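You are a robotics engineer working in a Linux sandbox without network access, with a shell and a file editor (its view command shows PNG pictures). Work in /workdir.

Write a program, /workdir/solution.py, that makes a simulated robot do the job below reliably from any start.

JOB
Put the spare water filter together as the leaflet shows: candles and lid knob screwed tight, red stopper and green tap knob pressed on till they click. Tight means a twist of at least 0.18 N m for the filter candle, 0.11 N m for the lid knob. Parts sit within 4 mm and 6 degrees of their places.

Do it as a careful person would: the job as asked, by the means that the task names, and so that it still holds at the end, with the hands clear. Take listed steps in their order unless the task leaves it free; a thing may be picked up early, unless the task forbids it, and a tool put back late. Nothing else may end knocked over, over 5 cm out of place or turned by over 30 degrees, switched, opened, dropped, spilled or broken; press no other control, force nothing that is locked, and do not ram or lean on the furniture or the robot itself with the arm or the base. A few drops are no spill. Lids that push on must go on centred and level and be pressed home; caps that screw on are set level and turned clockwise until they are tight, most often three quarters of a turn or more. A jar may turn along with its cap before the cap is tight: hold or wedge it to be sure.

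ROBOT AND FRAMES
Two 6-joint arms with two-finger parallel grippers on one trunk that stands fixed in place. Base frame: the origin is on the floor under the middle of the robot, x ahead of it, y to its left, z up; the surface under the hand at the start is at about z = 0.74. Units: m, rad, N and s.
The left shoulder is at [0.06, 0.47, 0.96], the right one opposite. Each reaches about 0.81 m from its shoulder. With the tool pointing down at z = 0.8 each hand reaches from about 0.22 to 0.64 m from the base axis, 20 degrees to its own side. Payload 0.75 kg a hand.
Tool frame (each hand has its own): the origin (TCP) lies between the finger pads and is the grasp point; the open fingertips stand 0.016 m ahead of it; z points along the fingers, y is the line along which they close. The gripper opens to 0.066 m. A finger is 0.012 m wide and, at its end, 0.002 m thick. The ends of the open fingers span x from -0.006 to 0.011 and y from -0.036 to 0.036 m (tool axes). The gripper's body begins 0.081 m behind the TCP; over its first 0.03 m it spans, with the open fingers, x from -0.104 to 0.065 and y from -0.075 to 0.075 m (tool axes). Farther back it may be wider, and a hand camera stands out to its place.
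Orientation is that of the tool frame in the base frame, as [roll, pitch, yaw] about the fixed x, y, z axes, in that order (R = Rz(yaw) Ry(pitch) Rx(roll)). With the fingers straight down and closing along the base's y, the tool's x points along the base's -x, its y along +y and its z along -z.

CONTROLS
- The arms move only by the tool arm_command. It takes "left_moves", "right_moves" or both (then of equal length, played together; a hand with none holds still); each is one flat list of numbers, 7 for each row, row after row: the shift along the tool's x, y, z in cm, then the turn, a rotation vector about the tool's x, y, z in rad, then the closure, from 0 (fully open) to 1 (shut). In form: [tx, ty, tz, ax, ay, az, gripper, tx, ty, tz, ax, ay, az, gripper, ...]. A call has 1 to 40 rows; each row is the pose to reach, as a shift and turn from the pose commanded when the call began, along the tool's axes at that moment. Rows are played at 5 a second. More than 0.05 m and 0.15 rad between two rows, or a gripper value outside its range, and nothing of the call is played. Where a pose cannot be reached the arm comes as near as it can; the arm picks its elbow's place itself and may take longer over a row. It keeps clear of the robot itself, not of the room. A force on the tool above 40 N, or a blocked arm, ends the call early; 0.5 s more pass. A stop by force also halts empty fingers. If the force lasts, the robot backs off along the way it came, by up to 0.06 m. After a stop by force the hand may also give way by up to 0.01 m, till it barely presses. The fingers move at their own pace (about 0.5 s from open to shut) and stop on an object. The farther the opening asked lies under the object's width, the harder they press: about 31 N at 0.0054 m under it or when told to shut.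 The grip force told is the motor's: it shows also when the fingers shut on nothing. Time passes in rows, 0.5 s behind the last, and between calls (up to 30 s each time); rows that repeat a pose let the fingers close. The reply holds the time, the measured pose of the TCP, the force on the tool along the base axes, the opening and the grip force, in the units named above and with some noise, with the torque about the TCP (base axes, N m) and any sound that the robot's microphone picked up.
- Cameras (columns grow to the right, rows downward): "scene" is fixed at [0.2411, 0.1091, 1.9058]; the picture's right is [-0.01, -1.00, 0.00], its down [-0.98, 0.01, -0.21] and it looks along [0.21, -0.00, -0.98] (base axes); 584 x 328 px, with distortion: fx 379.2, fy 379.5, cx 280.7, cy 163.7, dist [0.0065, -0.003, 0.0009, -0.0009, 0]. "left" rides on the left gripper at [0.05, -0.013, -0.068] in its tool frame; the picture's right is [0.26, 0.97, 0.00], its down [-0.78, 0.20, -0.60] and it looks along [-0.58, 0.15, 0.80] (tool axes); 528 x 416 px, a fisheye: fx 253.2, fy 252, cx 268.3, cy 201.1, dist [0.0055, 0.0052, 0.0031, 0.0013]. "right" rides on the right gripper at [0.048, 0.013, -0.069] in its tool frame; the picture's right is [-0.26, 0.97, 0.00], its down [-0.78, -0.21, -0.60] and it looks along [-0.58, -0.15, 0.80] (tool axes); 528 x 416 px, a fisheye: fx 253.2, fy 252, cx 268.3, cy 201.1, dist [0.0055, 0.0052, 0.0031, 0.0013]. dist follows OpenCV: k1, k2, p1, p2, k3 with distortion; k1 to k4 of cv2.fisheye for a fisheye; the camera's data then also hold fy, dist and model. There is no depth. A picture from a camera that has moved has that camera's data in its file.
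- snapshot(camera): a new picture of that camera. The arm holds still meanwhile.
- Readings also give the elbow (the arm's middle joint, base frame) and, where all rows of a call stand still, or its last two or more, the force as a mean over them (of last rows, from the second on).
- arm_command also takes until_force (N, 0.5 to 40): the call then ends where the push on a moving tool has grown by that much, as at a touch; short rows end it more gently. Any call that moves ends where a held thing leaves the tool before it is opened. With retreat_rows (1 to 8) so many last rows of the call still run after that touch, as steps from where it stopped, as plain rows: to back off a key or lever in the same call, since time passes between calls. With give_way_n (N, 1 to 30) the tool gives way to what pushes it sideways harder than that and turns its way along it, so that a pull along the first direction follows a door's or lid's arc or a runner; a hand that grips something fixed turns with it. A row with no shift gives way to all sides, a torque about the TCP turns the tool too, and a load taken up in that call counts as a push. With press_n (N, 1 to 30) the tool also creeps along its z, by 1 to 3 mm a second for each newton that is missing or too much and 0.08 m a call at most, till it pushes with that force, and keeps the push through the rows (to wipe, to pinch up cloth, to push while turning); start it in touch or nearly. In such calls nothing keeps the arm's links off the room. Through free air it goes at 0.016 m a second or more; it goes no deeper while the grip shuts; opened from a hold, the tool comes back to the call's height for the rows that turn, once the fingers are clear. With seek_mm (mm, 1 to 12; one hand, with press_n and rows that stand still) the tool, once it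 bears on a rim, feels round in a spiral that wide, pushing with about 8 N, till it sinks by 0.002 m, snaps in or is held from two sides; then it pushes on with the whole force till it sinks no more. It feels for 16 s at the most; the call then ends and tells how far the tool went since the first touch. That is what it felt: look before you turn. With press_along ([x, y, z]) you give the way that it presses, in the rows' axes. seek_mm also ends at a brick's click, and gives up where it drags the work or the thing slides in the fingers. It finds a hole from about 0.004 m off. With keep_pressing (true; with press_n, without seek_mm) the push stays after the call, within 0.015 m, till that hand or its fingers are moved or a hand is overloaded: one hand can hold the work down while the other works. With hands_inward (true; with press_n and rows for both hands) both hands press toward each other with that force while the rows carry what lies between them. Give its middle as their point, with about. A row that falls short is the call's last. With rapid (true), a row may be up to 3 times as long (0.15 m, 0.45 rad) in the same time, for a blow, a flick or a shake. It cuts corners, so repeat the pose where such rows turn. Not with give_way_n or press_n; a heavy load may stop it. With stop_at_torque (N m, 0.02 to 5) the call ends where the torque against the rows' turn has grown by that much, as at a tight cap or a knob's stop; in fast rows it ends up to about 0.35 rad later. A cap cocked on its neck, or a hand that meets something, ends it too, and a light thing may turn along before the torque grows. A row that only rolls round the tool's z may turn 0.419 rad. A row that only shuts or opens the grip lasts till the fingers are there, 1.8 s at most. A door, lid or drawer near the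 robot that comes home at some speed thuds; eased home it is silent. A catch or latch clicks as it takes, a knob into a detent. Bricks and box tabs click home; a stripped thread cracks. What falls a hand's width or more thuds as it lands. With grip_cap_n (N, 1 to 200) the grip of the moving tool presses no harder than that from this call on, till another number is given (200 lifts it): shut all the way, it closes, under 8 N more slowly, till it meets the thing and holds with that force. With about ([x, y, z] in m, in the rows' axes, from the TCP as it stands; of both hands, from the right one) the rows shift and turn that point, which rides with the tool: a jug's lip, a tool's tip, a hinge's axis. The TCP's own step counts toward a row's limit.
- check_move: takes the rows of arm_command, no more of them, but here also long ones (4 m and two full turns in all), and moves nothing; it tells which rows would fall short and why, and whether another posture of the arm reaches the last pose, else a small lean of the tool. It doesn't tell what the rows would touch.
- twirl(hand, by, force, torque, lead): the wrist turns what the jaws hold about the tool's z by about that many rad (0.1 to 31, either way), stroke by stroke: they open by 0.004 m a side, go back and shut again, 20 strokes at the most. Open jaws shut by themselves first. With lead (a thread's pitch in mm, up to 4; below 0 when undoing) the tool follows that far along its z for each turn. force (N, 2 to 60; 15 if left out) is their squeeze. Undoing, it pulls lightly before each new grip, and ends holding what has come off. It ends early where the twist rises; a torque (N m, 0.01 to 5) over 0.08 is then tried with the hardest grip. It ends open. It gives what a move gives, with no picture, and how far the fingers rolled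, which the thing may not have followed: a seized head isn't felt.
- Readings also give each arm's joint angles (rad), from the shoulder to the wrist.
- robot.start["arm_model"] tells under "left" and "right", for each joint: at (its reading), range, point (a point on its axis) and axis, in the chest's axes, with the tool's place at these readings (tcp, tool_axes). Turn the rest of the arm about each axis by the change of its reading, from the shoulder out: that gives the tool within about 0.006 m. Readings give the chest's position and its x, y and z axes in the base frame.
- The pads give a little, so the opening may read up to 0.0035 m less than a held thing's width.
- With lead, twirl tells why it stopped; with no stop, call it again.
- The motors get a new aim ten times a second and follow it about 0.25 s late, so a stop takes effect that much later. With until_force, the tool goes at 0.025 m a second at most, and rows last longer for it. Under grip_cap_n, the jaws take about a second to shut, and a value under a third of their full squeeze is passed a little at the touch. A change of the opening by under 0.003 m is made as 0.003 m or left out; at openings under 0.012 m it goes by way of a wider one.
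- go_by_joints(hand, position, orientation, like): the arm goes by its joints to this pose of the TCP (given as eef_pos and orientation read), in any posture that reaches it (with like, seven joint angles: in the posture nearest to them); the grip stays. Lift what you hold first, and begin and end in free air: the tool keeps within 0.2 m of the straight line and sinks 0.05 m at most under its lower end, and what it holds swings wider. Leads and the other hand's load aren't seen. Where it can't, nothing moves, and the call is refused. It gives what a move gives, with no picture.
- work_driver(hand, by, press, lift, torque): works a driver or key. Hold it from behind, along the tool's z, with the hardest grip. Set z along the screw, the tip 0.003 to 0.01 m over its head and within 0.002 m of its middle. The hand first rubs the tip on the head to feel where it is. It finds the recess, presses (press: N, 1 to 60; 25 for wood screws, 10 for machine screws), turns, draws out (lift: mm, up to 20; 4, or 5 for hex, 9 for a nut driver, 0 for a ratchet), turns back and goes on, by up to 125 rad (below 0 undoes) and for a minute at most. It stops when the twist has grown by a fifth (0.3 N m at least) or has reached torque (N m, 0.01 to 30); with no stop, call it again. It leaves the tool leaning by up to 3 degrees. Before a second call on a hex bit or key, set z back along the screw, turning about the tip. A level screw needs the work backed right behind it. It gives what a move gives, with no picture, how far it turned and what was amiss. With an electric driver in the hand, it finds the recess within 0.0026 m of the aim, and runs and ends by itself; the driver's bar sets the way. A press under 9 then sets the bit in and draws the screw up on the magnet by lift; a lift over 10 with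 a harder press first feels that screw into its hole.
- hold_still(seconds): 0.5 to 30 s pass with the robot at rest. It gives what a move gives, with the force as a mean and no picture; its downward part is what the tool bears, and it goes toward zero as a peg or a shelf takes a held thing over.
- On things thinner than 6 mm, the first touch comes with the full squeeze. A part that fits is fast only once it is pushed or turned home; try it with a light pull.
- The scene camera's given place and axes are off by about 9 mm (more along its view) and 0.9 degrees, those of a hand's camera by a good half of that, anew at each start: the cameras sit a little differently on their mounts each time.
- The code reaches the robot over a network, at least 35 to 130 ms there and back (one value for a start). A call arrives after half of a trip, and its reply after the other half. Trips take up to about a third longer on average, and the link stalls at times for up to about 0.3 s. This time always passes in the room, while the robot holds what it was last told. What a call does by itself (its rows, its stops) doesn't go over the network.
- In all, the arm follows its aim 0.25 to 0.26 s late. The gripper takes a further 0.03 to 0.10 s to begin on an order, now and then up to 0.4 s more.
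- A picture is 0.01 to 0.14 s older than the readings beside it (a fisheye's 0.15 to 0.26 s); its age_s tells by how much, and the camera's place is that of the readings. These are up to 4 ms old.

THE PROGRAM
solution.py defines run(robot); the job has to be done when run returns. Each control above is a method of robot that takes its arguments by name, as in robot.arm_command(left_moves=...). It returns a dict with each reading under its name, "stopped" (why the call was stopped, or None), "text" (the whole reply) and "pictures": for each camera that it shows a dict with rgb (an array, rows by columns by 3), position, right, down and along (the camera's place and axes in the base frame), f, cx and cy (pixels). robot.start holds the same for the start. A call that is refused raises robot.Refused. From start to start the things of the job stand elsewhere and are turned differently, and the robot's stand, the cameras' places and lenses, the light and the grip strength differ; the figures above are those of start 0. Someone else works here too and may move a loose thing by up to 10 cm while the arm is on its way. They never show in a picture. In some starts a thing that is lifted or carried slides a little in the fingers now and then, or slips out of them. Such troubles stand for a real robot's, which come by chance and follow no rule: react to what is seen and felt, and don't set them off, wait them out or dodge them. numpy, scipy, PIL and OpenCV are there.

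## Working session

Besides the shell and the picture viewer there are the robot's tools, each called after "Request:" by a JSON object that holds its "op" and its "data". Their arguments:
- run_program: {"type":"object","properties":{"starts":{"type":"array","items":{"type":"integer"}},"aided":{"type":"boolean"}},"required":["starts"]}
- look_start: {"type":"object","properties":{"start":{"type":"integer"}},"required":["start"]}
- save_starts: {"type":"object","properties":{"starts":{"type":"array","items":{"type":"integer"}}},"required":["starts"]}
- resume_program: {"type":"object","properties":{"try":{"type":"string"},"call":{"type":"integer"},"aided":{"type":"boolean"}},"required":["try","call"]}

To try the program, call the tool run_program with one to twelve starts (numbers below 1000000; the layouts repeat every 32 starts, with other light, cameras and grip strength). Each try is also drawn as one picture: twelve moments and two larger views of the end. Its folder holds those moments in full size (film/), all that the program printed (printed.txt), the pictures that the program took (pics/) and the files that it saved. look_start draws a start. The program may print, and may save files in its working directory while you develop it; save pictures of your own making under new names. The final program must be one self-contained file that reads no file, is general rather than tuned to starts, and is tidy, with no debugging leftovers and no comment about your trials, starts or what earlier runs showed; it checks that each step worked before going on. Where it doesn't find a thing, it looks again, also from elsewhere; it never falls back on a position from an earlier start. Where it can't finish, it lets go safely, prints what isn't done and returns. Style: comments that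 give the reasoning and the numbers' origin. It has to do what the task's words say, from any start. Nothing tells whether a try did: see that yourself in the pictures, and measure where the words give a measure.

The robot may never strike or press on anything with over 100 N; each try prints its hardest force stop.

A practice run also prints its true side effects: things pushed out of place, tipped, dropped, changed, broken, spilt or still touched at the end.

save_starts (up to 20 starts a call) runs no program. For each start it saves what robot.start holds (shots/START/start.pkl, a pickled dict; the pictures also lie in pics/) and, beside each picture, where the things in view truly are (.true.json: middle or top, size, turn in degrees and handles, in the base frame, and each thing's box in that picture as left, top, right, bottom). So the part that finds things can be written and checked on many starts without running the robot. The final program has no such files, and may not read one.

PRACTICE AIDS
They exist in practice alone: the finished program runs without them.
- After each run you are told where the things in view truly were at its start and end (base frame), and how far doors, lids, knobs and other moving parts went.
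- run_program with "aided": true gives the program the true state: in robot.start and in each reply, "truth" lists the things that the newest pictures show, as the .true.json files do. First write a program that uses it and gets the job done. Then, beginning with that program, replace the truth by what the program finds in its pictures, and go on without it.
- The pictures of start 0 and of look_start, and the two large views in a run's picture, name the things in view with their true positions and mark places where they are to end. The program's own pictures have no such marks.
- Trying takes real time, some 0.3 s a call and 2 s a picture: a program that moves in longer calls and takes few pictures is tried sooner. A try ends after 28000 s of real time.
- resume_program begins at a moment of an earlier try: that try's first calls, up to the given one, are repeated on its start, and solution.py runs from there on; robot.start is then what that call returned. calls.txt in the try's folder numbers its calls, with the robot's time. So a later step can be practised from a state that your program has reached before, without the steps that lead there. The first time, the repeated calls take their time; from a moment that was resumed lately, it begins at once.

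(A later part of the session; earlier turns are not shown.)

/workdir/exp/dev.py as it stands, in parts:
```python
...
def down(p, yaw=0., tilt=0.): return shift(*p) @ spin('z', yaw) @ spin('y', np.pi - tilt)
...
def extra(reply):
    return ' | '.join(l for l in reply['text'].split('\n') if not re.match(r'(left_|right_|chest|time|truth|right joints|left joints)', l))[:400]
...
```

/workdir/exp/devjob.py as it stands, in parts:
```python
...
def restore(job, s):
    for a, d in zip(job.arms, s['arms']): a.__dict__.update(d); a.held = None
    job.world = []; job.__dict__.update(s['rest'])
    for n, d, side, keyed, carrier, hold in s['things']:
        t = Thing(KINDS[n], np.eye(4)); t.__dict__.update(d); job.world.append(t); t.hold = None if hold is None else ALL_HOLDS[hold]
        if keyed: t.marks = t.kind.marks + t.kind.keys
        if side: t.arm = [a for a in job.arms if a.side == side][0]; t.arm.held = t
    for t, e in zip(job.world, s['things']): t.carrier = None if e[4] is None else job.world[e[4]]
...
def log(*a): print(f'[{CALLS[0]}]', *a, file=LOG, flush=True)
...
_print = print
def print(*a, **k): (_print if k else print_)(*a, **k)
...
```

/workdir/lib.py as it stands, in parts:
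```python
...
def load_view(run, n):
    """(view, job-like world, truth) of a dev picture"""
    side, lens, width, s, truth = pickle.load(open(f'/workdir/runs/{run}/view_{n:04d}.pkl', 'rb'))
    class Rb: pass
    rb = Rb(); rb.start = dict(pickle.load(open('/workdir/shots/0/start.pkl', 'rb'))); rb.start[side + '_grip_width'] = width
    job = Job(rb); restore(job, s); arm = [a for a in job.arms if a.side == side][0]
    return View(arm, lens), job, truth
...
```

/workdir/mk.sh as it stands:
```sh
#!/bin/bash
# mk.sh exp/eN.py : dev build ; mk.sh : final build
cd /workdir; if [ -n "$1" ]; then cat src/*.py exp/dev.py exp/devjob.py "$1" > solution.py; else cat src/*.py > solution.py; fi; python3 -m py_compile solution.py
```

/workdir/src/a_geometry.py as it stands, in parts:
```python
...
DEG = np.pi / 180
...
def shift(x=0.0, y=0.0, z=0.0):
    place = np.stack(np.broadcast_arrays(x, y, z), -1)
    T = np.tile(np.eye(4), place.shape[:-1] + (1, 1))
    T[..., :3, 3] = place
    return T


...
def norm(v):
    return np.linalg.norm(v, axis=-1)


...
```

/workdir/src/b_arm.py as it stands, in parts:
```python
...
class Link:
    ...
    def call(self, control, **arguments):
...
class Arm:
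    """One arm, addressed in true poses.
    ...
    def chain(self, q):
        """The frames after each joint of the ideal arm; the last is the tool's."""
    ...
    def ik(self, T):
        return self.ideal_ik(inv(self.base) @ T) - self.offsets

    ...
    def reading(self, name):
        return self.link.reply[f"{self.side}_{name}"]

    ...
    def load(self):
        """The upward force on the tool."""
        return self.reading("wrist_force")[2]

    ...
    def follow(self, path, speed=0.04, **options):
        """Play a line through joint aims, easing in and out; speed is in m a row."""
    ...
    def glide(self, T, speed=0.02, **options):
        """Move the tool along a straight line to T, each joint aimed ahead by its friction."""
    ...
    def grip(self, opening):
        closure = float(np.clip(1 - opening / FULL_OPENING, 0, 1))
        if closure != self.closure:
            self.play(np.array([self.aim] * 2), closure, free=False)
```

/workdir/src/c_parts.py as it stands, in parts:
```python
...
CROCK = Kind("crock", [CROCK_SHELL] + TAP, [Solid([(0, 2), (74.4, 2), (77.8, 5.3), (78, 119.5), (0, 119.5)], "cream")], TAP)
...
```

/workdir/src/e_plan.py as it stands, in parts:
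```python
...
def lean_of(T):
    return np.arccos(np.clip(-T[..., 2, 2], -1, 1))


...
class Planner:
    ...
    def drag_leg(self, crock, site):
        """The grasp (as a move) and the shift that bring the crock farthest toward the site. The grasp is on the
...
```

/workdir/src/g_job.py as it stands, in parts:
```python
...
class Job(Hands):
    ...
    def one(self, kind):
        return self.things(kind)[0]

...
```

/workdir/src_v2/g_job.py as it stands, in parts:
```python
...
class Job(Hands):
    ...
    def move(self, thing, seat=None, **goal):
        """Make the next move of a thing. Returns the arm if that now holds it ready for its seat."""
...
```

```bash
cd /workdir && dmesg 2>/dev/null | grep -i 'oom\|killed' | tail -12 | cut -c1-200; grep -h 'CHECKPOINT\|MISHAP\|MOVED\|SLID\|STEP' runs/023_start10/log.txt | cut -c1-200; echo; grep -v '^    \|^  *\^' runs/023_start22/log.txt | tail -n 32 | cut -c1-330
```

```text
[0] STEP find the parts
[64] CHECKPOINT 0 t=110 real=757 in calls=375 cpu=70
[64] STEP place the crock
[87]    SLID lid knob [-0.7  2.8 -0.5] tilt 1 1 w 30.0 z 0.880 F -0 arm_command 12
[120]    SLID lid knob [ 5.3 -4.1  1.3] tilt 0 2 w 30.0 z 0.904 F -1 arm_command 19
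[162] CHECKPOINT 1 t=296 real=1006 in calls=617 cpu=76
[162] STEP press the tap knob on
[185]    SLID tap knob [ 0.2  5.4 -1.7] tilt 1 1 w 22.6 z 0.896 F 0 arm_command 20
[186]    SLID tap knob [-2.7  0.5  0. ] tilt 1 1 w 22.6 z 0.892 F -0 arm_command 7
[208] CHECKPOINT 2 t=367 real=1116 in calls=726 cpu=78
[208] STEP put the cartridge in
[245]    SLID cartridge [3.  4.1 1.1] tilt 1 5 w 42.1 z 0.946 F -0 arm_command 14
[279] CHECKPOINT 3 t=467 real=1262 in calls=870 cpu=80
[279] STEP put the collar on
[312]    SLID collar [5.8 4.8 0.9] tilt 0 1 w 14.8 z 0.927 F -1 arm_command 13
[340] CHECKPOINT 4 t=549 real=1396 in calls=1002 cpu=83
[340] STEP put the upper chamber on
[377]    SLID upper chamber [ 2.4 -3.1  1.6] tilt 5 1 w 3.9 z 0.998 F -1 arm_command 13
[414] CHECKPOINT 5 t=653 real=1581 in calls=1184 cpu=86
[414] STEP press the stopper in
[422] MISHAP the hand met something on its way to the stopper; trying again
[441]    SLID stopper [-4.7 -4.6  0.4] tilt 95 108 w 12.5 z 0.878 F -0 arm_command 20
[524]    SLID stopper [-4.4  0.6 -4.3] tilt 97 2 w 12.5 z 0.962 F -1 arm_command 19
[572]    SLID stopper [-5.  -3.2 -1.4] tilt 1 3 w 12.5 z 1.061 F -2 arm_command 13
[604] CHECKPOINT 6 t=939 real=2044 in calls=1639 cpu=94
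[604] STEP put the first seal on
[633]    SLID seal [-3.9  5.8  0.4] tilt 1 2 w 9.0 z 1.020 F 1 arm_command 17
[896] CHECKPOINT 7 t=1298 real=2784 in calls=2377 cpu=97
[896] STEP put the second seal on
[914]    SLID seal [ 2.6 -8.3 -0.3] tilt 6 11 w 9.4 z 0.886 F -0 arm_command 20
[915]    SLID seal [-9.2  2.7 -0.3] tilt 11 8 w 9.4 z 0.880 F -1 arm_command 20
[916]    SLID seal [ 1.4  3.3 -0.2] tilt 8 7 w 9.4 z 0.879 F -1 arm_command 6
[957]    SLID seal [-5.6 -2.7 -1.1] tilt 1 1 w 9.0 z 1.019 F -0 arm_command 15
[1056] CHECKPOINT 8 t=1542 real=3294 in calls=2862 cpu=122
[1056] STEP screw the first candle in
[1088]    SLID candle [-4.6 -6.  -0.6] tilt 91 53 w 32.0 z 0.928 F -2 arm_command 20
[1089]    SLID candle [-3.8  3.6 -0.2] tilt 53 3 w 32.0 z 0.947 F -3 arm_command 12
[1144]    SLID candle [-4.5  2.4 -1. ] tilt 0 7 w 33.1 z 1.094 F -3 arm_command 19
[1169]    SLID candle [ 4.3 -3.1 -0.4] tilt 0 0 w 33.1 z 0.943 F 13 arm_command 14
[1170]    SLID candle [-3.5 -4.  -0.5] tilt 0 0 w 33.1 z 0.942 F 14 arm_command 14
[1171]    SLID candle [-3.3  2.7  0.6] tilt 0 0 w 33.1 z 0.942 F 14 arm_command 14
[1175]    SLID candle [ 7.2 -5.3  0. ] tilt 0 0 w 41.0 z 0.942 F -1 arm_command 20
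[1176]    SLID candle [-0.6  9.3  0.2] tilt 0 0 w 41.0 z 0.942 F -0 arm_command 20
[1177]    SLID candle [-3.   0.7 -0. ] tilt 0 0 w 41.0 z 0.942 F 0 arm_command 5
[1182]    SLID candle [ 3.9 -2.9 -0.7] tilt 0 0 w 33.1 z 0.941 F 10 arm_command 14
[1183]    SLID candle [-2.5 -3.9  0.5] tilt 0 0 w 33.1 z 0.941 F 16 arm_command 14
[1184]    SLID candle [-3.9  2.4 -0.5] tilt 0 0 w 33.1 z 0.941 F 13 arm_command 14
[1188]    SLID candle [ 4.6 -4.3 -0. ] tilt 0 0 w 41.0 z 0.941 F -1 arm_command 20
[1189]    SLID candle [0.8 7.2 0.2] tilt 0 0 w 41.0 z 0.941 F 0 arm_command 20
[1198]    SLID candle [ 4.8 -2.8 -0.4] tilt 0 0 w 32.8 z 0.940 F 12 arm_command 14
[1199]    SLID candle [-3.4 -4.1  0.3] tilt 0 0 w 32.4 z 0.940 F 13 arm_command 14
[1200]    SLID candle [-3.8  2.6 -0.8] tilt 0 0 w 32.4 z 0.939 F 16 arm_command 14
[1204]    SLID candle [ 3.3 -6.4  0.2] tilt 0 0 w 40.6 z 0.939 F 1 arm_command 20
[1205]    SLID candle [2.8 9.3 0.2] tilt 0 0 w 40.6 z 0.940 F -1 arm_command 20
[1206]    SLID candle [-2.7  0.3  0.2] tilt 0 0 w 40.6 z 0.940 F -0 arm_command 4
[1207]    SLID candle [-0.7  3.  -0.1] tilt 0 0 w 40.6 z 0.940 F -0 arm_command 1
[1208]    SLID candle [-0.3 -3.4 -0.2] tilt 0 0 w 33.1 z 0.940 F 0 arm_command 2
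[1210]    SLID candle [ 4.3 -3.   0.6] tilt 0 0 w 33.1 z 0.939 F 12 arm_command 14
[1211]    SLID candle [-3.  -4.3 -0.4] tilt 0 0 w 33.1 z 0.939 F 14 arm_command 14
[1212]    SLID candle [-2.6  0.9 -0.1] tilt 0 0 w 33.1 z 0.938 F 0 arm_command 14
[1217] CHECKPOINT 9 t=1815 real=3825 in calls=3389 cpu=126
[1217] STEP screw the second candle in
[1246]    SLID candle [-1.  -7.8 -1.4] tilt 89 68 w 32.0 z 0.935 F -1 arm_command 20
[1247]    SLID candle [-5.8  2.9  1. ] tilt 68 4 w 32.0 z 0.938 F -3 arm_command 16
[1298]    SLID candle [-4.4  3.3 -2.1] tilt 1 12 w 32.8 z 1.097 F -4 arm_command 20
[1321]    SLID candle [ 4.1 -2.6 -0.2] tilt 0 0 w 32.4 z 0.943 F 10 arm_command 14
[1420]    SLID candle [ 8.1 -5.9  1. ] tilt 0 0 w 40.2 z 0.943 F 0 arm_command 20
[1421]    SLID candle [-1.2  9.3  0.3] tilt 0 0 w 40.2 z 0.943 F 0 arm_command 20
[1422]    SLID candle [-3.  -1.   0.3] tilt 0 0 w 40.2 z 0.943 F -1 arm_command 8
[1568]    SLID candle [ 2.9 -4.5  0.7] tilt 0 0 w 40.6 z 0.943 F -1 arm_command 20
[1569]    SLID candle [1.1 5.6 1. ] tilt 0 0 w 40.6 z 0.944 F -1 arm_command 20
[1571]    SLID candle [-1.3  2.6 -0.2] tilt 0 0 w 40.6 z 0.944 F 1 arm_command 1
[1711]    SLID candle [ 6.9 -4.9  1.5] tilt 0 0 w 40.2 z 0.944 F 0 arm_command 20
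[1712]    SLID candle [-1.6  8.6  0.1] tilt 0 0 w 40.2 z 0.944 F -1 arm_command 20
[1713]    SLID candle [-3.2 -1.2  0.5] tilt 0 0 w 40.2 z 0.945 F -0 arm_command 7
[1796] CHECKPOINT 10 t=2646 real=5431 in calls=4991 cpu=133
[1796] STEP put the lid on
[1832]    SLID lid [-3.8 -8.8  0.2] tilt 1 34 w 21.1 z 1.050 F -3 arm_command 20
[1833]    SLID lid [6.3 2.  1.4] tilt 34 6 w 21.1 z 1.061 F -4 arm_command 18
[1870] CHECKPOINT 11 t=2761 real=5522 in calls=5078 cpu=136
[1870] STEP screw the lid knob on
[1923]    SLID lid knob [ 4.2 -4.  -0.3] tilt 0 0 w 30.8 z 1.005 F 16 arm_command 14
[2015]    SLID lid knob [ 5.  -2.8  0.2] tilt 0 0 w 36.7 z 1.004 F -1 arm_command 20
[2016]    SLID lid knob [-2.   5.3  0.1] tilt 0 0 w 36.7 z 1.004 F -1 arm_command 20
[2018]    SLID lid knob [ 1.3  3.  -0.1] tilt 0 0 w 36.7 z 1.004 F 1 arm_command 1
[2154]    SLID lid knob [ 3.8 -4.8  0.2] tilt 0 0 w 37.1 z 1.002 F 0 arm_command 20
[2155]    SLID lid knob [2.  5.6 0.2] tilt 0 0 w 37.1 z 1.002 F -0 arm_command 20
[2156]    SLID lid knob [-2.7  1.2  0.1] tilt 0 0 w 37.1 z 1.002 F 1 arm_command 7
[2157]    SLID lid knob [-2.7  1.6 -0.3] tilt 0 0 w 37.1 z 1.002 F 1 arm_command 1
[2301]    SLID lid knob [ 7.3 -6.5 -0.7] tilt 0 0 w 37.1 z 1.000 F 1 arm_command 20
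[2302]    SLID lid knob [-0.5  9.6  0.3] tilt 0 0 w 37.1 z 1.000 F 0 arm_command 20
[2303]    SLID lid knob [-3.8  0.1  0.2] tilt 0 0 w 37.1 z 1.000 F 1 arm_command 7
[2305]    SLID lid knob [ 0.3 -2.7 -0.3] tilt 0 0 w 30.4 z 1.000 F 0 arm_command 2
[2450]    SLID lid knob [ 7.1 -8.5 -0.8] tilt 0 0 w 37.4 z 0.997 F -1 arm_command 20
[2451]    SLID lid knob [ 3.1 11.   0.4] tilt 0 0 w 37.4 z 0.998 F -0 arm_command 20
[2452]    SLID lid knob [-4.5  1.2  0. ] tilt 0 0 w 37.4 z 0.998 F 0 arm_command 8
[2453]    SLID lid knob [-2.7  1.2  0.1] tilt 0 0 w 37.4 z 0.998 F 0 arm_command 1
[2454]    SLID lid knob [ 2.5 -2.2  0.2] tilt 0 0 w 37.4 z 0.998 F -0 arm_command 1
[2547] CHECKPOINT 12 t=3712 real=7471 in calls=7024 cpu=141
[2547] STEP take the hands away
[2549] CHECKPOINT 13 t=3716 real=7474 in calls=7027 cpu=141

[117]  lower 0.5 F 1
[119]  grasp lid knob width 30.6 tool miss [-3.  -0.8  0.2]
[122]   saw held lid knob -6.5 12.3 -0.8 tilt 1/1 score 0.24 n 44 moved 1.9/0.1
[124]    SLID lid knob [-1.6 -6.7  0.6] tilt 1 2 w 30.6 z 0.942 F -2 arm_command 17
[129]   saw held lid knob 0.6 8.3 -1.3 score 0.26 n 44 moved 0.0/0.0
[139]  lower 2.4 F 6 held lid knob 0.1 8.6 -1.1 | 
[142]  let_go lid knob 0.4 8.2 -0.5 
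[142]  next_move lid knob right lean 5 cost 3.8 from [0.381 0.018] -> None [ 0.56 -0.16  0.74]
[151]   saw lid knob -0.1 6.4 -0.2 score 0.31 n 50 moved 1.9/0.0
[155]  lower -0.8 F 4
[157]  grasp lid knob width 30.3 tool miss [0.9 1.2 0.6]
[160]   saw held lid knob -0.2 6.7 -0.3 tilt 1/1 score 0.42 n 36 moved 0.8/0.0
[162]    SLID lid knob [13.2 -4.9  0.9] tilt 0 10 w 30.3 z 0.888 F -0 arm_command 20
[163]    SLID lid knob [-8.1 13.7  0.7] tilt 10 1 w 30.3 z 0.874 F 0 arm_command 20
[169]   saw held lid knob 3.1 8.7 0.1 score 0.16 n 36 moved 0.0/0.0
[174]  lower 3.3 F 6 held lid knob 3.9 9.1 -0.2 | 
[177]  let_go lid knob 3.9 8.4 -0.5 
[177]  drag_leg left [-0.2019 -0.1177  0.    ]
[187]   saw crock -1.1 9.7 0.1 yaw 1.6 score 0.69 n 89 moved 1.5/0.6
[194]  lower -0.6 F 1
[196]  grasp crock width 6.0 tool miss [-2.3  3.8 -1. ]
[203] MISHAP arm_command was refused: row 1 steps farther than a row can; nothing moved; trying again
[203] MISHAP arm_command was refused: row 1 steps farther than a row can; nothing moved; trying again
[203] MISHAP arm_command was refused: row 1 steps farther than a row can; nothing moved; trying again
[203] MISHAP arm_command was refused: row 1 steps farther than a row can; nothing moved; trying again
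[203] MISHAP arm_command was refused: row 1 steps farther than a row can; nothing moved; trying again
[203] MISHAP arm_command was refused: row 1 steps farther than a row can; nothing moved; trying again
[203] FAILED Traceback (most recent call last):
  File "solution.py", line 2210, in whole
  File "solution.py", line 2023, in persist
<run_path>.Trouble: it went wrong too often
```

View /workdir/runs/023_start10/film.png

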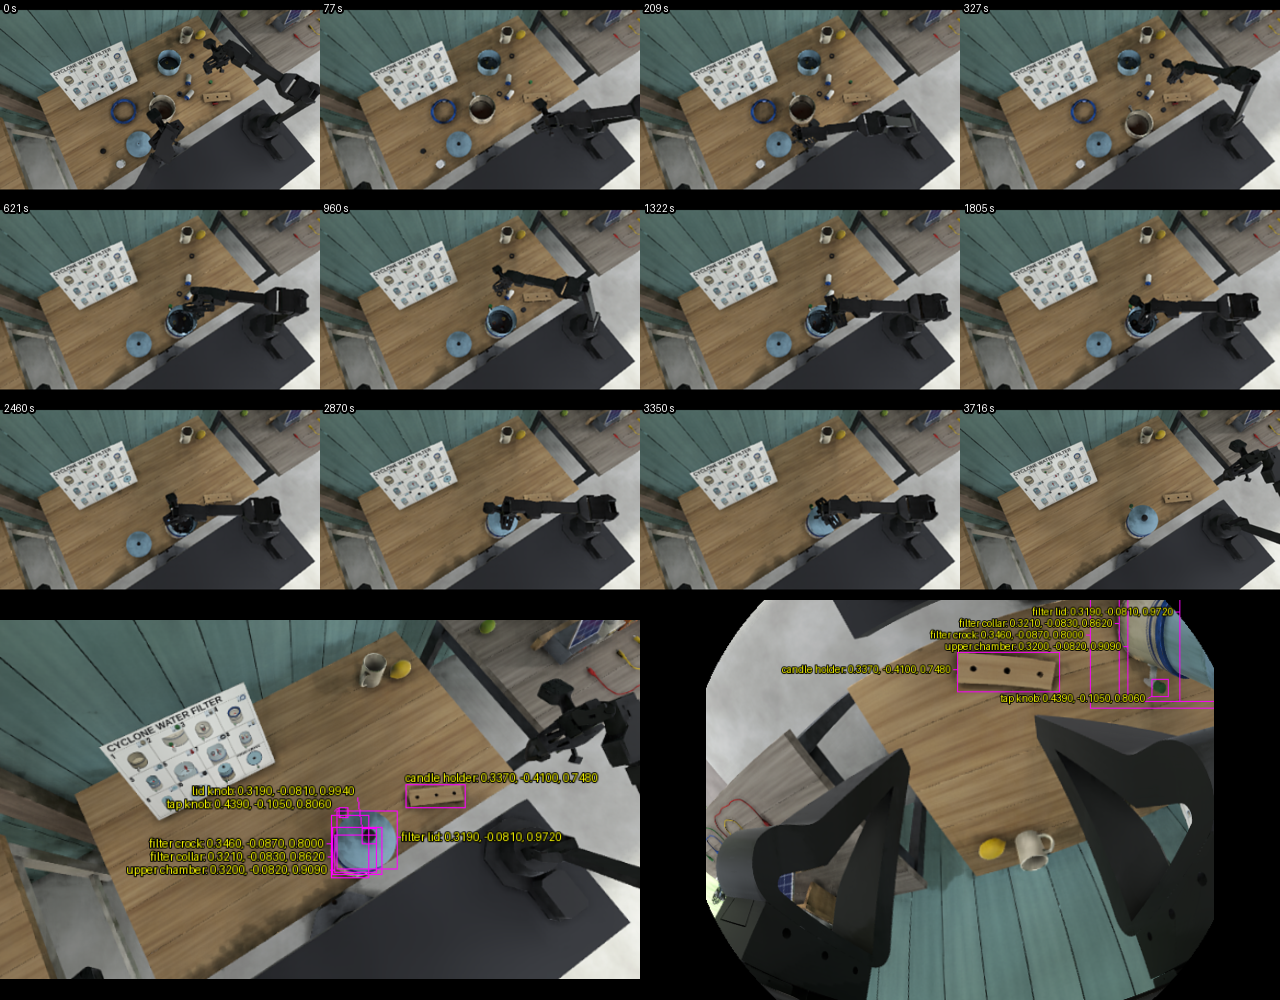

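```bash
cd /workdir && L=runs/023_start10/log.txt; sed -n '/STEP put the first seal/,/CHECKPOINT 7/p' $L | grep -v SLID | cut -c1-150 | sed 's/held seal.*tilt ..\?.. | seal in upper chamber//' | head -40; sed -n '/STEP screw the first/,/CHECKPOINT 9/p' $L | grep -v SLID | tail -n 42 | cut -c1-190 | sed 's/candle in upper chamber//'
```

```text
[604] STEP put the first seal on
[604]  next_move seal right lean 0 cost 2.6 from [ 0.492 -0.208] -> upper chamber [ 0.327 -0.105  0.865]
[613]   saw upper chamber -2.6 4.8 0.6 yaw -0.1 score 0.63 n 268 moved 1.4/0.5
[620]   saw seal -2.0 3.8 0.3 score 0.47 n 67 moved 2.4/0.1
[626]  lower 0.1 F 2
[628]  grasp seal width 9.0 tool miss [ 0.3  1.6 -0.1]
[631]   saw held seal 0.1 3.8 1.1 tilt 0/1 score 0.65 n 53 moved 2.2/0.3
[637]   saw held seal -1.2 3.2 1.5 tilt 1/1 score 0.38 n 53 moved 0.0/0.0
[637]   saw upper chamber -1.5 4.7 0.5 yaw 0.0 score 0.49 n 123 moved 1.1/0.2
[648]  lower 10.3 F 7 : -28.4 -12.6 12.0 tilt 1 yaw -30/81
[664]  lower 11.0 F 8 : -27.4 -12.4 13.0 tilt 2 yaw -29/81
[679]  lower 10.9 F 7 : -28.4 -12.6 13.0 tilt 2 yaw -29/81
[697]  lower 10.1 F 8 : -28.7 -10.6 12.0 tilt 1 yaw -30/81
[711]  lower 10.2 F 9 : -28.7 -10.6 13.0 tilt 2 yaw -28/81
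[729]  lower 10.1 F 7 : -29.7 -10.8 12.0 tilt 2 yaw -28/81
[745]  lower 11.0 F 6 : -29.0 -14.2 13.0 tilt 2 yaw -28/80
[760]  lower 11.1 F 7 : -29.1 -13.3 13.0 tilt 2 yaw -29/80
[771]  lower 12.1 F 6 : -24.9 -14.5 14.0 tilt 2 yaw -28/80
[782]  lower 12.5 F 6 : -24.2 -12.4 15.0 tilt 3 yaw -28/80
[797]  lower 11.9 F 9 : -26.5 -10.8 14.0 tilt 2 yaw -28/80
[813]  lower 12.0 F 10 : -24.6 -10.4 14.0 tilt 2 yaw -29/80
[832]  lower 12.0 F 6 : -25.5 -10.6 14.0 tilt 2 yaw -27/80
[847]  lower 11.9 F 8 : -25.7 -9.6 14.0 tilt 2 yaw -28/80
[857]  lower 12.1 F 7 : -25.5 -10.6 14.0 tilt 2 yaw -28/80
[866]  lower 12.1 F 8 : -26.7 -9.8 14.0 tilt 3 yaw -28/80
[880]  lower 12.1 F 7 : -25.4 -11.6 14.0 tilt 2 yaw -28/80
[893]  lower 10.3 F 7 : -29.7 -10.3 12.0 tilt 3 yaw -27/80
[896]  let_go seal -0.1 6.0 0.2 seal in upper chamber: -30.7 -10.9 8.0 tilt 0 yaw -27/81
[896] STACK [322. -78.] 80.0 t0 | cartridge -0 -1 60 | collar 0 0 122 | chamber 0 1 169 y1 | seal -30 -10 130 | knob 0 -120 66 | stopper -1 38 146
[896] CHECKPOINT 7 t=1298 real=2784 in calls=2377 cpu=97
[1081]  lower -1.7 F 0
[1083]  grasp candle width 32.0 tool miss [-1.6  0.2 -1.6]
[1086]   saw held candle 0.2 4.1 1.0 tilt 87/91 score 0.40 n 89 moved 2.6/4.4
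[1094]   saw held candle 0.8 2.3 2.0 tilt 3/3 score 0.54 n 90 moved 1.2/3.1
[1094]   saw holder 0.3 2.9 1.8 yaw 0.7 score 0.65 n 28 moved 0.6/0.1
[1110]  lower 4.8 F 8 held candle 1.2 2.2 1.7 tilt 2/2 | candle in holder: -62.2 0.9 48.0 tilt 2 yaw -88/-117
[1113]  let_go candle -1.1 2.7 2.0 candle in holder: -62.2 0.9 48.0 tilt 0 yaw -88/-117
[1113]  next_move candle right lean 0 cost 0.2 from [ 0.372 -0.351] -> upper chamber [ 0.325 -0.107  0.866]
[1124]   saw upper chamber -2.9 4.6 0.7 yaw -1.0 score 0.74 n 159 moved 1.3/0.8
[1130]   saw candle 0.8 1.5 -0.1 score 0.71 n 77 moved 3.1/0.4
[1137]  lower -0.6 F 0
[1139]  grasp candle width 33.1 tool miss [-0.8  0.3 -0.6]
[1142]   saw held candle 2.0 3.3 1.0 score 0.64 n 79 moved 2.8/0.3
[1148]   saw held candle -1.5 4.1 0.2 score 0.38 n 81 moved 0.0/0.0
[1148]   saw upper chamber -1.6 3.6 0.9 yaw -0.9 score 0.51 n 88 moved 1.6/0.1
[1167]  lower 9.0 F 10 held candle -1.7 3.8 0.5 | : -30.5 -11.9 49.0 tilt 0 yaw 29/81
[1167]     turn q5 -2.58 twist 0.023 T 0.03 F [-1 -3 10] off [0. 0. 0.] w 33.1 | : -30.5 -11.9 49.0 tilt 0 yaw 29/81
[1168]     turn q5 -2.57 twist 0.027 T 0.04 F [ 3  5 15] off [ 1.1  1.2 -0.3] w 33.1 | : -30.5 -11.9 49.0 tilt 0 yaw 29/81
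[1169]     turn q5 -1.05 twist 0.028 T 0.01 F [ 4  3 13] off [ 2.1  1.5 -0.6] w 33.1 | : -30.5 -11.9 49.0 tilt 0 yaw -59/81
[1170]     turn q5 0.51 twist 0.029 T 0.04 F [ 4  5 14] off [ 2.2 -0.1 -1.1] w 33.1 | : -29.5 -11.8 49.0 tilt 0 yaw -147/81
[1171]     turn q5 2.07 twist 0.019 T 0.04 F [ 1  0 14] off [ 0.8 -1.6 -1.6] w 33.1 | : -29.3 -12.3 48.0 tilt 0 yaw 124/80
[1180]     turn q5 -2.59 twist -0.035 T -0.02 F [1 1 0] off [ 0.   0.  -1.7] w 33.1 | : -30.3 -12.5 48.0 tilt 0 yaw 99/80
[1181]     turn q5 -2.59 twist -0.030 T -0.01 F [ 3  3 15] off [ 0.  -0.1 -1.8] w 33.1 | : -30.3 -12.5 48.0 tilt 0 yaw 99/80
[1182]     turn q5 -1.07 twist 0.035 T 0.04 F [ 2  2 10] off [ 1.3  0.1 -2.5] w 33.1 | : -29.3 -12.3 48.0 tilt 0 yaw 12/80
[1183]     turn q5 0.46 twist 0.024 T 0.02 F [ 2  2 16] off [ 1.8 -1.3 -2.9] w 33.1 | : -29.3 -12.3 47.0 tilt 0 yaw -77/80
[1184]     turn q5 2.01 twist 0.035 T 0.04 F [ 1  0 13] off [ 0.6 -1.9 -3.4] w 33.1 | : -29.3 -12.3 47.0 tilt 0 yaw -165/80
[1196]     turn q5 -2.59 twist -0.034 T 0.00 F [1 1 0] off [ 0.   0.  -3.4] w 32.8 | : -30.3 -12.5 47.0 tilt 0 yaw 170/80
[1197]     turn q5 -2.59 twist -0.041 T -0.02 F [ 3  3 15] off [ 0.4 -0.1 -3.4] w 32.8 | : -30.3 -12.5 47.0 tilt 0 yaw 170/80
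[1198]     turn q5 -1.06 twist 0.019 T 0.00 F [ 3  3 12] off [ 1.1 -0.4 -3.8] w 32.8 | : -30.3 -12.5 47.0 tilt 0 yaw 83/80
[1199]     turn q5 0.47 twist 0.014 T 0.02 F [ 3  3 13] off [ 1.6 -2.2 -4.5] w 32.4 | : -30.3 -12.5 46.0 tilt 0 yaw -5/80
[1200]     turn q5 2.00 twist 0.035 T 0.06 F [ 1  2 16] off [ 0.5 -2.9 -5.2] w 32.4 | : -30.3 -12.5 46.0 tilt 0 yaw -93/80
[1208]     turn q5 -2.60 twist 0.001 T 0.03 F [ 0 -1  0] off [ 0.  -0.  -5.2] w 33.1 | : -30.3 -12.5 46.0 tilt 0 yaw -118/80
[1209]     turn q5 -2.60 twist -0.044 T -0.06 F [ 3  3 13] off [ 0.  -0.1 -5.4] w 33.1 | : -30.3 -12.5 46.0 tilt 0 yaw -118/80
[1210]     turn q5 -1.05 twist 0.028 T 0.01 F [ 3  5 12] off [ 1.1  0.6 -5.8] w 33.1 | : -30.3 -12.5 45.0 tilt 0 yaw 154/80
[1211]     turn q5 0.51 twist 0.001 T 0.03 F [ 3  3 14] off [ 1.7 -1.7 -6.3] w 33.1 | : -30.3 -12.5 45.0 tilt 0 yaw 66/80
[1212]    >> arm_command {'stop_at_torque': 0.14} stopped in row 9 (right hand): the torque grew by the amount asked
[1212]     turn q5 1.27 twist -0.115 T -0.23 F [1 2 0] off [ 2.4 -2.5 -6.3] w 33.1 | : -29.6 -12.2 45.0 tilt 0 yaw 21/82
[1213]     turn q5 1.28 twist 0.199 T 0.10 F [5 2 5] off [ 2.5 -3.  -6.4] w 33.1 | : -29.7 -11.2 45.0 tilt 0 yaw 21/82
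[1214]  screw 0.00615371083200511
[1217]  let_go candle -2.0 4.9 0.6 : -29.6 -12.2 45.0 tilt 0 yaw 21/82
[1217] STACK [322. -78.] 80.0 t0 | cartridge -0 -1 60 | collar -1 1 122 | chamber -2 2 169 y2 | seal -31 -11 130 | seal 30 -10 130 | knob -1 -120 66 | stopper -3 37 146 | candle -31 -11 167
[1217] CHECKPOINT 9 t=1815 real=3825 in calls=3389 cpu=126
```

```bash
cd /workdir && L=runs/023_start10/log.txt; grep heard $L | cut -c1-120; sed -n '1212,1213p' runs/023_start10/calls.txt | cut -c1-500; f() { grep -v SLID | cut -c1-190 | sed 's/\(candle\|lid knob\) in \(upper chamber\|lid\)//; s/    turn//'; }; sed -n '/STEP screw the second/,/CHECKPOINT 10/p' $L | f | grep -A7 -m1 '>>' ; sed -n '/STEP screw the second/,/CHECKPOINT 10/p' $L | f | tail -n 12; sed -n '/STEP put the lid on/,/CHECKPOINT 12/p' $L | f | head -n 36;  sed -n '/STEP screw the lid/,/CHECKPOINT 12/p' $L | f | tail -n 14; grep '^\[20[0-3]\]' runs/023_start22/log.txt | head -3 | cut -c1-400; sed -n '196,205p' runs/023_start22/calls.txt | cut -c1-300
```

```text
[205]    >> arm_command {} heard: snap
[601]    >> arm_command {} heard: snap
1212 1807.7 s arm_command
1213 1809.1 s arm_command
[1785]  q5 -0.03 twist 0.134 T 0.04 F [-2 -2 10] off [-2.1 -0.5 -7.7] w 32.0 | : 29.7 -12.5 45.0 tilt 0 yaw 43/83
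[1786]  q5 -0.00 twist 0.160 T 0.05 F [-2 -2  9] off [-2.1 -0.5 -7.7] w 32.0 | : 29.7 -12.5 45.0 tilt 0 yaw 41/83
[1787]  q5 0.04 twist 0.149 T 0.04 F [-3 -2 12] off [-2.2 -0.3 -7.5] w 32.0 | : 29.7 -12.5 45.0 tilt 0 yaw 39/83
[1788]  q5 0.07 twist 0.161 T 0.05 F [-1 -1 10] off [-2.2 -0.2 -7.5] w 32.0 | : 30.7 -12.3 45.0 tilt 0 yaw 36/83
[1789]  q5 0.11 twist 0.148 T 0.02 F [ 0  0 12] off [-2.4 -0.5 -7.6] w 32.0 | : 30.7 -12.3 45.0 tilt 0 yaw 34/83
[1790]  q5 0.15 twist 0.184 T 0.07 F [-2 -2 10] off [-2.3 -0.3 -7.6] w 32.0 | : 29.7 -12.5 45.0 tilt 0 yaw 32/83
[1791]  q5 0.18 twist 0.225 T 0.11 F [-1 -2 10] off [-2.4 -0.2 -7.6] w 32.0 | : 30.7 -12.3 45.0 tilt 0 yaw 30/83
[1792]  q5 0.21 twist 0.242 T 0.14 F [-1 -2 10] off [-2.3 -0.1 -7.6] w 32.0 | : 30.7 -12.3 45.0 tilt 0 yaw 28/83
[1793]  screw 0.006424516215272624
[1796]  let_go candle -0.5 3.6 -0.3 : 29.7 -12.5 45.0 tilt 0 yaw 26/83
[1796] STACK [321. -80.] 79.0 t0 | cartridge -1 -1 60 | collar -1 0 122 | chamber -0 1 169 y4 | seal -29 -12 130 | seal 30 -9 130 | knob -0 -120 66 | stopper -3 37 146 | candle 30 -9 167 | c
[1796] CHECKPOINT 10 t=2646 real=5431 in calls=4991 cpu=133
[1796] STEP put the lid on
[1796]  next_move lid left lean 20 cost 2.0 from [0.347 0.184] -> upper chamber [ 0.319 -0.076  0.949]
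[1810]   saw upper chamber -0.9 2.7 0.7 yaw -0.2 score 0.61 n 496 moved 1.0/1.1
[1817]   saw lid -3.6 3.8 0.3 score 0.63 n 118 moved 0.6/0.1
[1825]  lower 2.4 F 11
[1827]  grasp lid width 21.1 tool miss [1.6 0.2 3.7]
[1830]   saw held lid -3.1 4.4 0.5 score 0.64 n 91 moved 0.6/0.2
[1836]   saw held lid -1.4 4.5 -0.0 tilt 1/1 score 0.58 n 91 moved 0.0/0.0
[1836]   saw upper chamber -0.9 2.7 0.7 yaw -0.2 score 0.00 n 0 moved 0.0/0.0
[1857]  lower 6.4 F 7 held lid -1.3 3.8 0.7 | lid in upper chamber: -0.9 -1.1 110.0 tilt 0 yaw 140/83
[1860]  let_go lid -2.1 5.1 -0.8 lid in upper chamber: -0.9 -1.1 110.0 tilt 0 yaw 140/83
[1870]   saw upper chamber -0.9 3.7 0.7 yaw -0.2 score 0.00 n 0 moved 0.0/0.0
[1870]   saw lid -2.1 4.2 0.1 score 0.70 n 243 moved 1.3/0.5
[1870]  misfit lid [-1.1  0.   0.9] tilt 0.5 yaw 155.0 | lid in upper chamber: -0.9 -1.1 110.0 tilt 0 yaw 140/83
[1870] STACK [321. -80.] 79.0 t0 | cartridge -1 -1 60 | collar -1 0 122 | chamber -1 1 169 y4 | lid -2 0 232 | seal -29 -12 130 | seal 30 -9 130 | knob -0 -120 66 | stopper -3 37 146 | candl
[1870] CHECKPOINT 11 t=2761 real=5522 in calls=5078 cpu=136
[1870] STEP screw the lid knob on
[1870]  next_move lid knob right lean 0 cost 0.3 from [ 0.32 -0.28] -> lid [ 0.319 -0.078  0.984]
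[1879]   saw lid -2.2 5.1 -0.2 score 0.63 n 214 moved 1.0/0.3
[1886]   saw lid knob 0.4 2.3 -2.7 score 0.37 n 55 moved 2.2/0.2
[1892]  lower 1.5 F 12
[1894]  grasp lid knob width 30.8 tool miss [-0.3 -0.4  1.6]
[1897]   saw held lid knob -0.2 3.2 -1.6 tilt 1/1 score 0.13 n 42 moved 1.9/0.1
[1905]   saw held lid knob -2.1 3.5 -2.2 score 0.29 n 41 moved 0.0/0.0
[1905]   saw lid -0.8 4.4 -0.1 score 0.55 n 79 moved 1.5/0.0
[1921]  lower 6.6 F 7 held lid knob -1.5 4.7 -2.0 tilt 2/0 | : 0.0 0.0 48.0 tilt 0 yaw -45/139
[1921]  q5 -2.48 twist 0.116 T 0.01 F [-2 -2  7] off [0. 0. 0.] w 30.8 | : 0.0 0.0 48.0 tilt 0 yaw -45/139
[1922]  q5 -2.48 twist 0.130 T 0.03 F [ 1  1 16] off [ 0.2  0.1 -0.4] w 30.8 | : 0.0 0.0 48.0 tilt 0 yaw -45/139
[1923]  q5 -0.95 twist 0.164 T 0.03 F [ 2  2 16] off [ 0.9 -0.  -0.7] w 30.8 | : 0.0 0.0 48.0 tilt 0 yaw -132/139
[1924]  q5 -0.91 twist 0.155 T 0.05 F [ 0  2 16] off [ 1.1  0.  -0.8] w 30.8 | : 0.0 0.0 48.0 tilt 0 yaw -135/139
[1925]  q5 -0.87 twist 0.135 T 0.01 F [ 1  3 17] off [ 1.   0.  -0.8] w 30.8 | : 0.0 0.0 48.0 tilt 0 yaw -137/139
[1926]  q5 -0.83 twist 0.185 T 0.08 F [ 2  4 16] off [ 1.   0.  -0.8] w 30.8 | : 0.0 0.0 48.0 tilt 0 yaw -140/139
[1927]  q5 -0.78 twist 0.151 T 0.05 F [ 1  3 16] off [ 1.1 -0.1 -0.8] w 30.8 | : 0.0 0.0 48.0 tilt 0 yaw -142/139
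[1928]  q5 -0.74 twist 0.172 T 0.07 F [ 1  2 13] off [ 1.  -0.1 -0.8] w 30.8 | : 0.0 0.0 48.0 tilt 0 yaw -145/139
[1929]  q5 -0.70 twist 0.155 T 0.04 F [ 1  1 15] off [ 1.  -0.1 -0.8] w 30.8 | : 0.0 0.0 48.0 tilt 0 yaw -147/139
[1930]  q5 -0.66 twist 0.150 T 0.04 F [ 1  0 14] off [ 1.  -0.2 -0.8] w 30.8 | : 0.0 0.0 48.0 tilt 0 yaw -150/139
[2534]  q5 0.46 twist 0.136 T 0.02 F [-1 -1 11] off [-3.9 -0.9 -8.5] w 30.4 | : 0.0 0.0 44.0 tilt 0 yaw -6/138
[2535]  q5 0.50 twist 0.150 T 0.05 F [ 0  2 14] off [-4.  -0.9 -8.5] w 30.4 | : 0.0 0.0 44.0 tilt 0 yaw -8/138
[2536]  q5 0.53 twist 0.160 T 0.03 F [ 0  1 12] off [-4.  -0.8 -8.5] w 30.4 | : 0.0 0.0 44.0 tilt 0 yaw -10/138
[2537]  q5 0.57 twist 0.131 T 0.02 F [-1  2 16] off [-3.9 -0.7 -8.6] w 30.4 | : 0.0 0.0 44.0 tilt 0 yaw -13/138
[2538]  q5 0.61 twist 0.143 T 0.03 F [-1 -2 13] off [-3.9 -0.7 -8.5] w 30.4 | : 0.0 0.0 44.0 tilt 0 yaw -15/138
[2539]  q5 0.65 twist 0.163 T 0.07 F [-1  0 14] off [-3.8 -0.6 -8.5] w 30.4 | : 0.0 0.0 44.0 tilt 0 yaw -17/138
[2540]  q5 0.68 twist 0.145 T 0.02 F [-2 -2 13] off [-3.8 -0.7 -8.5] w 30.4 | : 0.0 0.0 44.0 tilt 0 yaw -19/138
[2541]  q5 0.72 twist 0.155 T 0.06 F [ 0  2 15] off [-3.8 -0.5 -8.5] w 30.4 | : 0.0 0.0 44.0 tilt 0 yaw -21/138
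[2542]  q5 0.75 twist 0.180 T 0.08 F [-2 -1 12] off [-3.8 -0.5 -8.5] w 30.4 | : 0.0 0.0 44.0 tilt 0 yaw -23/138
[2543]  q5 0.79 twist 0.191 T 0.08 F [ 0  0 15] off [-3.8 -0.4 -8.5] w 30.4 | : 0.0 0.0 44.0 tilt 0 yaw -25/138
[2544]  screw 0.007318340609875462
[2547]  let_go lid knob 1.2 3.6 0.4 : 0.0 0.0 44.0 tilt 0 yaw -27/138
[2547] STACK [320. -82.] 79.0 t0 | cartridge 0 -1 60 | collar -1 -1 122 | chamber -0 0 169 y3 | lid 1 2 232 | seal -28 -12 130 | seal 31 -10 130 | knob 0 -121 66 | stopper -1 37 146 | knob 1
[2547] CHECKPOINT 12 t=3712 real=7471 in calls=7024 cpu=141
[203] MISHAP arm_command was refused: row 1 steps farther than a row can; nothing moved; trying again
[203] MISHAP arm_command was refused: row 1 steps farther than a row can; nothing moved; trying again
[203] MISHAP arm_command was refused: row 1 steps farther than a row can; nothing moved; trying again
196 374.3 s arm_command
197 376.5 s arm_command
198 379.4 s arm_command
199 381.6 s arm_command
200 384.3 s arm_command
201 386.5 s arm_command
202 388.8 s arm_command
203 390.0 s arm_command
```

```bash
cd /workdir && cat > /tmp/t.py <<'E'
exec(open('/workdir/lib.py').read())
v,job,tt=load_view('023_start22',187)
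c=job.one(CROCK); print(job.site); move,leg=job.drag_leg(c,job.site); a=move.arm; print(a.side,a.offsets,a.sag, lean_of(move.tool)/DEG)
for s in np.linspace(0,1,6): print(a.ik(shift(*leg*s)@move.tool))
E
python3 /tmp/t.py; ls runs/023_start22/film; cat > exp/peek.py <<'E'
def run(robot): _print(robot.start['text'][:1500])
E
./mk.sh exp/peek.py
```

```text
[ 0.348 -0.072  0.74 ]
left [ 0.008  -0.004  -0.0006 -0.0703  0.0119  0.0085] [ 0.0033 -0.0148  0.0076 -0.0043 -0.0058 -0.0021] 20.00000000000001
[ 0.7893  0.8994  0.8729  0.1672  1.0161 -0.2895]
[ 0.8709  0.8536  0.9612  0.1365  0.9674 -0.1994]
[ 0.9547  0.8283  1.0095  0.1019  0.9402 -0.1021]
[ 1.0397  0.821   1.0239  0.0654  0.9322 -0.0013]
[1.1246 0.8308 1.0056 0.0291 0.9425 0.0992]
[ 1.2082  0.8586  0.9529 -0.0049  0.9721  0.1956]
00_0s.png
01_19s.png
02_46s.png
03_65s.png
04_85s.png
05_104s.png
06_165s.png
07_195s.png
08_232s.png
09_273s.png
10_342s.png
11_392s.png
```

Request:
{"op": "resume_program", "data": {"try": "023_start22", "call": 203, "aided": true}}

```text
start 22: the program ran to its end; ended at 390 s after 0 calls; force stops 0; side effects: wf crock is still touched; picture: runs/024_start22/film.png
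truly, at the start (base frame, m): filter crock middle [0.525, 0.044, 0.8], turned -107.0 degrees; mineral cartridge middle [0.511, 0.518, 0.778], turned -25.0 degrees; filter collar middle [0.595, 0.331, 0.75], turned 89.0 degrees; upper chamber middle [0.704, -0.18, 0.787], turned 60.0 degrees; filter lid middle [0.379, 0.33, 0.762], turned 100.0 degrees; candle seal middle [0.487, -0.154, 0.745], turned -99.0 degrees; candle seal middle [0.475, -0.371, 0.745], turned -135.0 degrees; tap knob middle [0.316, -0.155, 0.75], turned -86.0 degrees; blanking stopper middle [0.342, -0.398, 0.749], turned -155.0 degrees; lid knob middle [0.64, 0.492, 0.751], turned 38.0 degrees; filter candle middle [0.298, -0.3, 0.757], turned 0.0 degrees; filter candle middle [0.526, -0.269, 0.757], turned -49.0 degrees; candle holder middle [0.37, -0.285, 0.748], turned -90.0 degrees
truly, at the end (base frame, m): filter crock middle [0.326, -0.066, 0.8], turned -104.0 degrees; mineral cartridge middle [0.511, 0.518, 0.778], turned -25.0 degrees; filter collar middle [0.595, 0.331, 0.75], turned 89.0 degrees; upper chamber middle [0.704, -0.18, 0.787], turned 60.0 degrees; filter lid middle [0.379, 0.33, 0.762], turned 100.0 degrees; candle seal middle [0.487, -0.154, 0.745], turned -99.0 degrees; candle seal middle [0.475, -0.371, 0.745], turned -135.0 degrees; tap knob middle [0.455, -0.247, 0.75], turned -87.0 degrees; blanking stopper middle [0.342, -0.398, 0.749], turned -155.0 degrees; lid knob middle [0.554, -0.169, 0.751], turned -57.0 degrees; filter candle middle [0.298, -0.3, 0.757], turned 0.0 degrees; filter candle middle [0.526, -0.269, 0.757], turned -49.0 degrees; candle holder middle [0.37, -0.285, 0.748], turned -90.0 degrees
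time: 390.0
left_eef_pos: [0.2875, -0.1097, 0.8515]
left_orientation: [-3.081, 0.33, 2.162]
left_wrist_force: [5.6, 8.7, 4.2]
left_torque: [0.23, -0.01, 0.16]
left_grip_width: 0.006
left_finger_force: 33.1
left_joint angles: [1.201, 0.857, 0.0, 0.953, -0.012, 0.997, 0.215]
left_elbow: [0.156, 0.2221, 1.1107]
right_eef_pos: [0.2479, -0.4901, 1.1146]
right_orientation: [3.126, 0.066, 3.033]
right_wrist_force: [1.8, -0.2, -0.3]
right_torque: [-0.06, 0.02, 0.01]
right_grip_width: 0.0542
right_finger_force: 0.1
right_joint angles: [-0.126, -0.583, 0.0, 1.916, 0.017, 1.744, -0.014]
right_elbow: [-0.0549, -0.456, 1.2431]
left joints allow a turn about the tool's z of: [3.142, -2.793]
chest position: [0.0003, 0.0002, 0.9599]
chest axes: [[1.0, 0.0, -0.0001], [0.0, 1.0, -0.0002], [0.0001, 0.0002, 1.0]]
```

```bash
cd /workdir && cat > exp/peek.py <<'E'
def run(robot):
    job = Job(robot); s = pickle.load(open('/workdir/runs/023_start22/view_0187.pkl', 'rb'))[3]; restore(job, s)
    crock = job.one(CROCK); move, leg = job.drag_leg(crock, job.site); arm = move.arm
    arm.aim = arm.q + arm.sag; arm.closure = 1.0
    start = arm.tool
    for share in np.r_[np.linspace(0, 1, int(norm(leg) / 0.04) + 2)[1:], 1]:
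        arm.glide(shift(*leg * share) @ start, 0.01)
        log('aim-q', arm.aim - arm.q, 'sag', arm.sag, arm.reading('wrist_force'), arm.reading('torque'), extra(job.link.reply))
E
./mk.sh exp/peek.py
```

```text
(no output)
```

Request:
{"op": "resume_program", "data": {"try": "023_start22", "call": 196, "aided": true}}

```text
start 22: the program ran to its end; ended at 388 s after 7 calls; force stops 0; side effects: wf crock is still touched; picture: runs/025_start22/film.png
truly, at the start (base frame, m): filter crock middle [0.525, 0.044, 0.8], turned -107.0 degrees; mineral cartridge middle [0.511, 0.518, 0.778], turned -25.0 degrees; filter collar middle [0.595, 0.331, 0.75], turned 89.0 degrees; upper chamber middle [0.704, -0.18, 0.787], turned 60.0 degrees; filter lid middle [0.379, 0.33, 0.762], turned 100.0 degrees; candle seal middle [0.487, -0.154, 0.745], turned -99.0 degrees; candle seal middle [0.475, -0.371, 0.745], turned -135.0 degrees; tap knob middle [0.316, -0.155, 0.75], turned -86.0 degrees; blanking stopper middle [0.342, -0.398, 0.749], turned -155.0 degrees; lid knob middle [0.64, 0.492, 0.751], turned 38.0 degrees; filter candle middle [0.298, -0.3, 0.757], turned 0.0 degrees; filter candle middle [0.526, -0.269, 0.757], turned -49.0 degrees; candle holder middle [0.37, -0.285, 0.748], turned -90.0 degrees
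truly, at the end (base frame, m): filter crock middle [0.319, -0.071, 0.8], turned -106.0 degrees; mineral cartridge middle [0.511, 0.518, 0.778], turned -25.0 degrees; filter collar middle [0.595, 0.331, 0.75], turned 89.0 degrees; upper chamber middle [0.704, -0.18, 0.787], turned 60.0 degrees; filter lid middle [0.379, 0.33, 0.762], turned 100.0 degrees; candle seal middle [0.487, -0.154, 0.745], turned -99.0 degrees; candle seal middle [0.475, -0.371, 0.745], turned -135.0 degrees; tap knob middle [0.455, -0.247, 0.75], turned -87.0 degrees; blanking stopper middle [0.342, -0.398, 0.749], turned -155.0 degrees; lid knob middle [0.554, -0.169, 0.751], turned -57.0 degrees; filter candle middle [0.298, -0.3, 0.757], turned 0.0 degrees; filter candle middle [0.526, -0.269, 0.757], turned -49.0 degrees; candle holder middle [0.37, -0.285, 0.748], turned -90.0 degrees
```

```bash
cd /workdir && cat runs/025_start22/log.txt | cut -c1-600
```

```text
[0]  drag_leg left [-0.2019 -0.1177  0.    ]
[1] aim-q [ 0.0548 -0.0314  0.0133  0.0014  0.009  -0.0098] sag [ 0.0523 -0.0173  0.0093  0.0037  0.0125 -0.0118] [12.7, -5.2, -0.1] [0.09, 0.35, -0.19] 
[2] aim-q [ 0.0663 -0.0358  0.0245  0.0111 -0.0014 -0.0343] sag [ 0.0638 -0.0218  0.0205  0.0134 -0.0049 -0.0363] [9.0, -1.2, 0.5] [-0.27, -0.06, 0.12] 
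[3] aim-q [ 0.0764 -0.0475  0.0484  0.0149 -0.0238 -0.0315] sag [ 0.0739 -0.0336  0.0444  0.0172 -0.0203 -0.0335] [8.9, -0.7, 0.0] [-0.03, 0.23, 0.01] 
[4] aim-q [ 0.0696 -0.0424  0.0371  0.0182 -0.0063 -0.023 ] sag [ 0.0671 -0.0286  0.0331  0.0205 -0.0028 -0.025 ] [10.1, -2.5, 0.2] [-0.01, 0.26, -0.15] 
[5] aim-q [ 0.0674 -0.0182  0.0389  0.0132 -0.0156 -0.0223] sag [ 0.0649 -0.0322  0.0429  0.0155 -0.0191 -0.0243] [3.5, 7.9, 0.0] [-0.23, -0.12, 0.02] 
[6] aim-q [ 0.0655 -0.024   0.0525  0.0097 -0.0292 -0.0103] sag [ 0.063  -0.0381  0.0565  0.012  -0.0327 -0.0123] [2.8, 10.4, 1.9] [-0.07, 0.12, -0.12] 
[7] aim-q [ 0.0629 -0.0548  0.0669  0.0128 -0.04   -0.0144] sag [ 0.063  -0.0407  0.0629  0.0151 -0.0365 -0.0164] [6.8, -1.5, -0.7] [0.06, 0.0, -0.07] 
```

```bash
cd /workdir && cat > exp/peek.py <<'E'
MODE = ['mm']
def rows(self, aims, closures):
    start, goals, axes = self.chain(self.aim)[-1], self.chain(aims)[-1], self.chain(self.q)[-1][:3, :3]
    shifts = (goals[:, :3, 3] - start[:3, 3]) @ (axes if MODE[0][0] == 'm' else start[:3, :3])
    turns = Rotation.from_matrix(goals[:, :3, :3] @ start[:3, :3].T).as_rotvec() @ (axes if MODE[0][1] == 'm' else start[:3, :3])
    return np.c_[shifts * 100, turns, np.broadcast_to(closures, len(aims))].ravel().tolist()
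Arm.rows = rows
def run(robot):
    job = Job(robot); s = pickle.load(open('/workdir/runs/023_start22/view_0187.pkl', 'rb'))[3]; restore(job, s)
    crock = job.one(CROCK); move, leg = job.drag_leg(crock, job.site); arm = move.arm
    arm.aim = arm.q + arm.sag; arm.closure = 1.0
    start, sag = arm.tool, arm.sag
    def say(s=''): log(s, 'aim-q', ((arm.aim - arm.q) * 1e3).round(), arm.reading('wrist_force'), arm.reading('torque'), extra(job.link.reply))
    for share in np.r_[np.linspace(0, 1, int(norm(leg) / 0.04) + 2)[1:], 1]:
        arm.glide(shift(*leg * share) @ start, 0.01); say()
    arm.sag = sag; arm.follow([arm.q + arm.sag]); say('relax'); arm.grip(0.03); arm.glide(shift(z=0.05) @ arm.tool); say('up')
    A = arm.ik(down([0.4, 0.25, 0.98])); A[5] = -1.2; B = A + [0, 0, 0, 0, 0, 2.3]; C = A + [-0.5, -0.3, 0.3, 0.5, -0.3, 1]
    for MODE[0] in ('mm', 'mc', 'cc'):
        for k in range(2):
            for g in (A, B, A, C):
                arm.follow([g]); say(MODE[0])
    r = job.link.call('arm_command', left_moves=[0, 0, 0, 0, 0, 0.3, 0, 0, 0, 0, 0, 0, 0.6, 0], stop_at_torque=0.02); log(r['text'][-700:])
E
./mk.sh exp/peek.py
```

```text
(no output)
```

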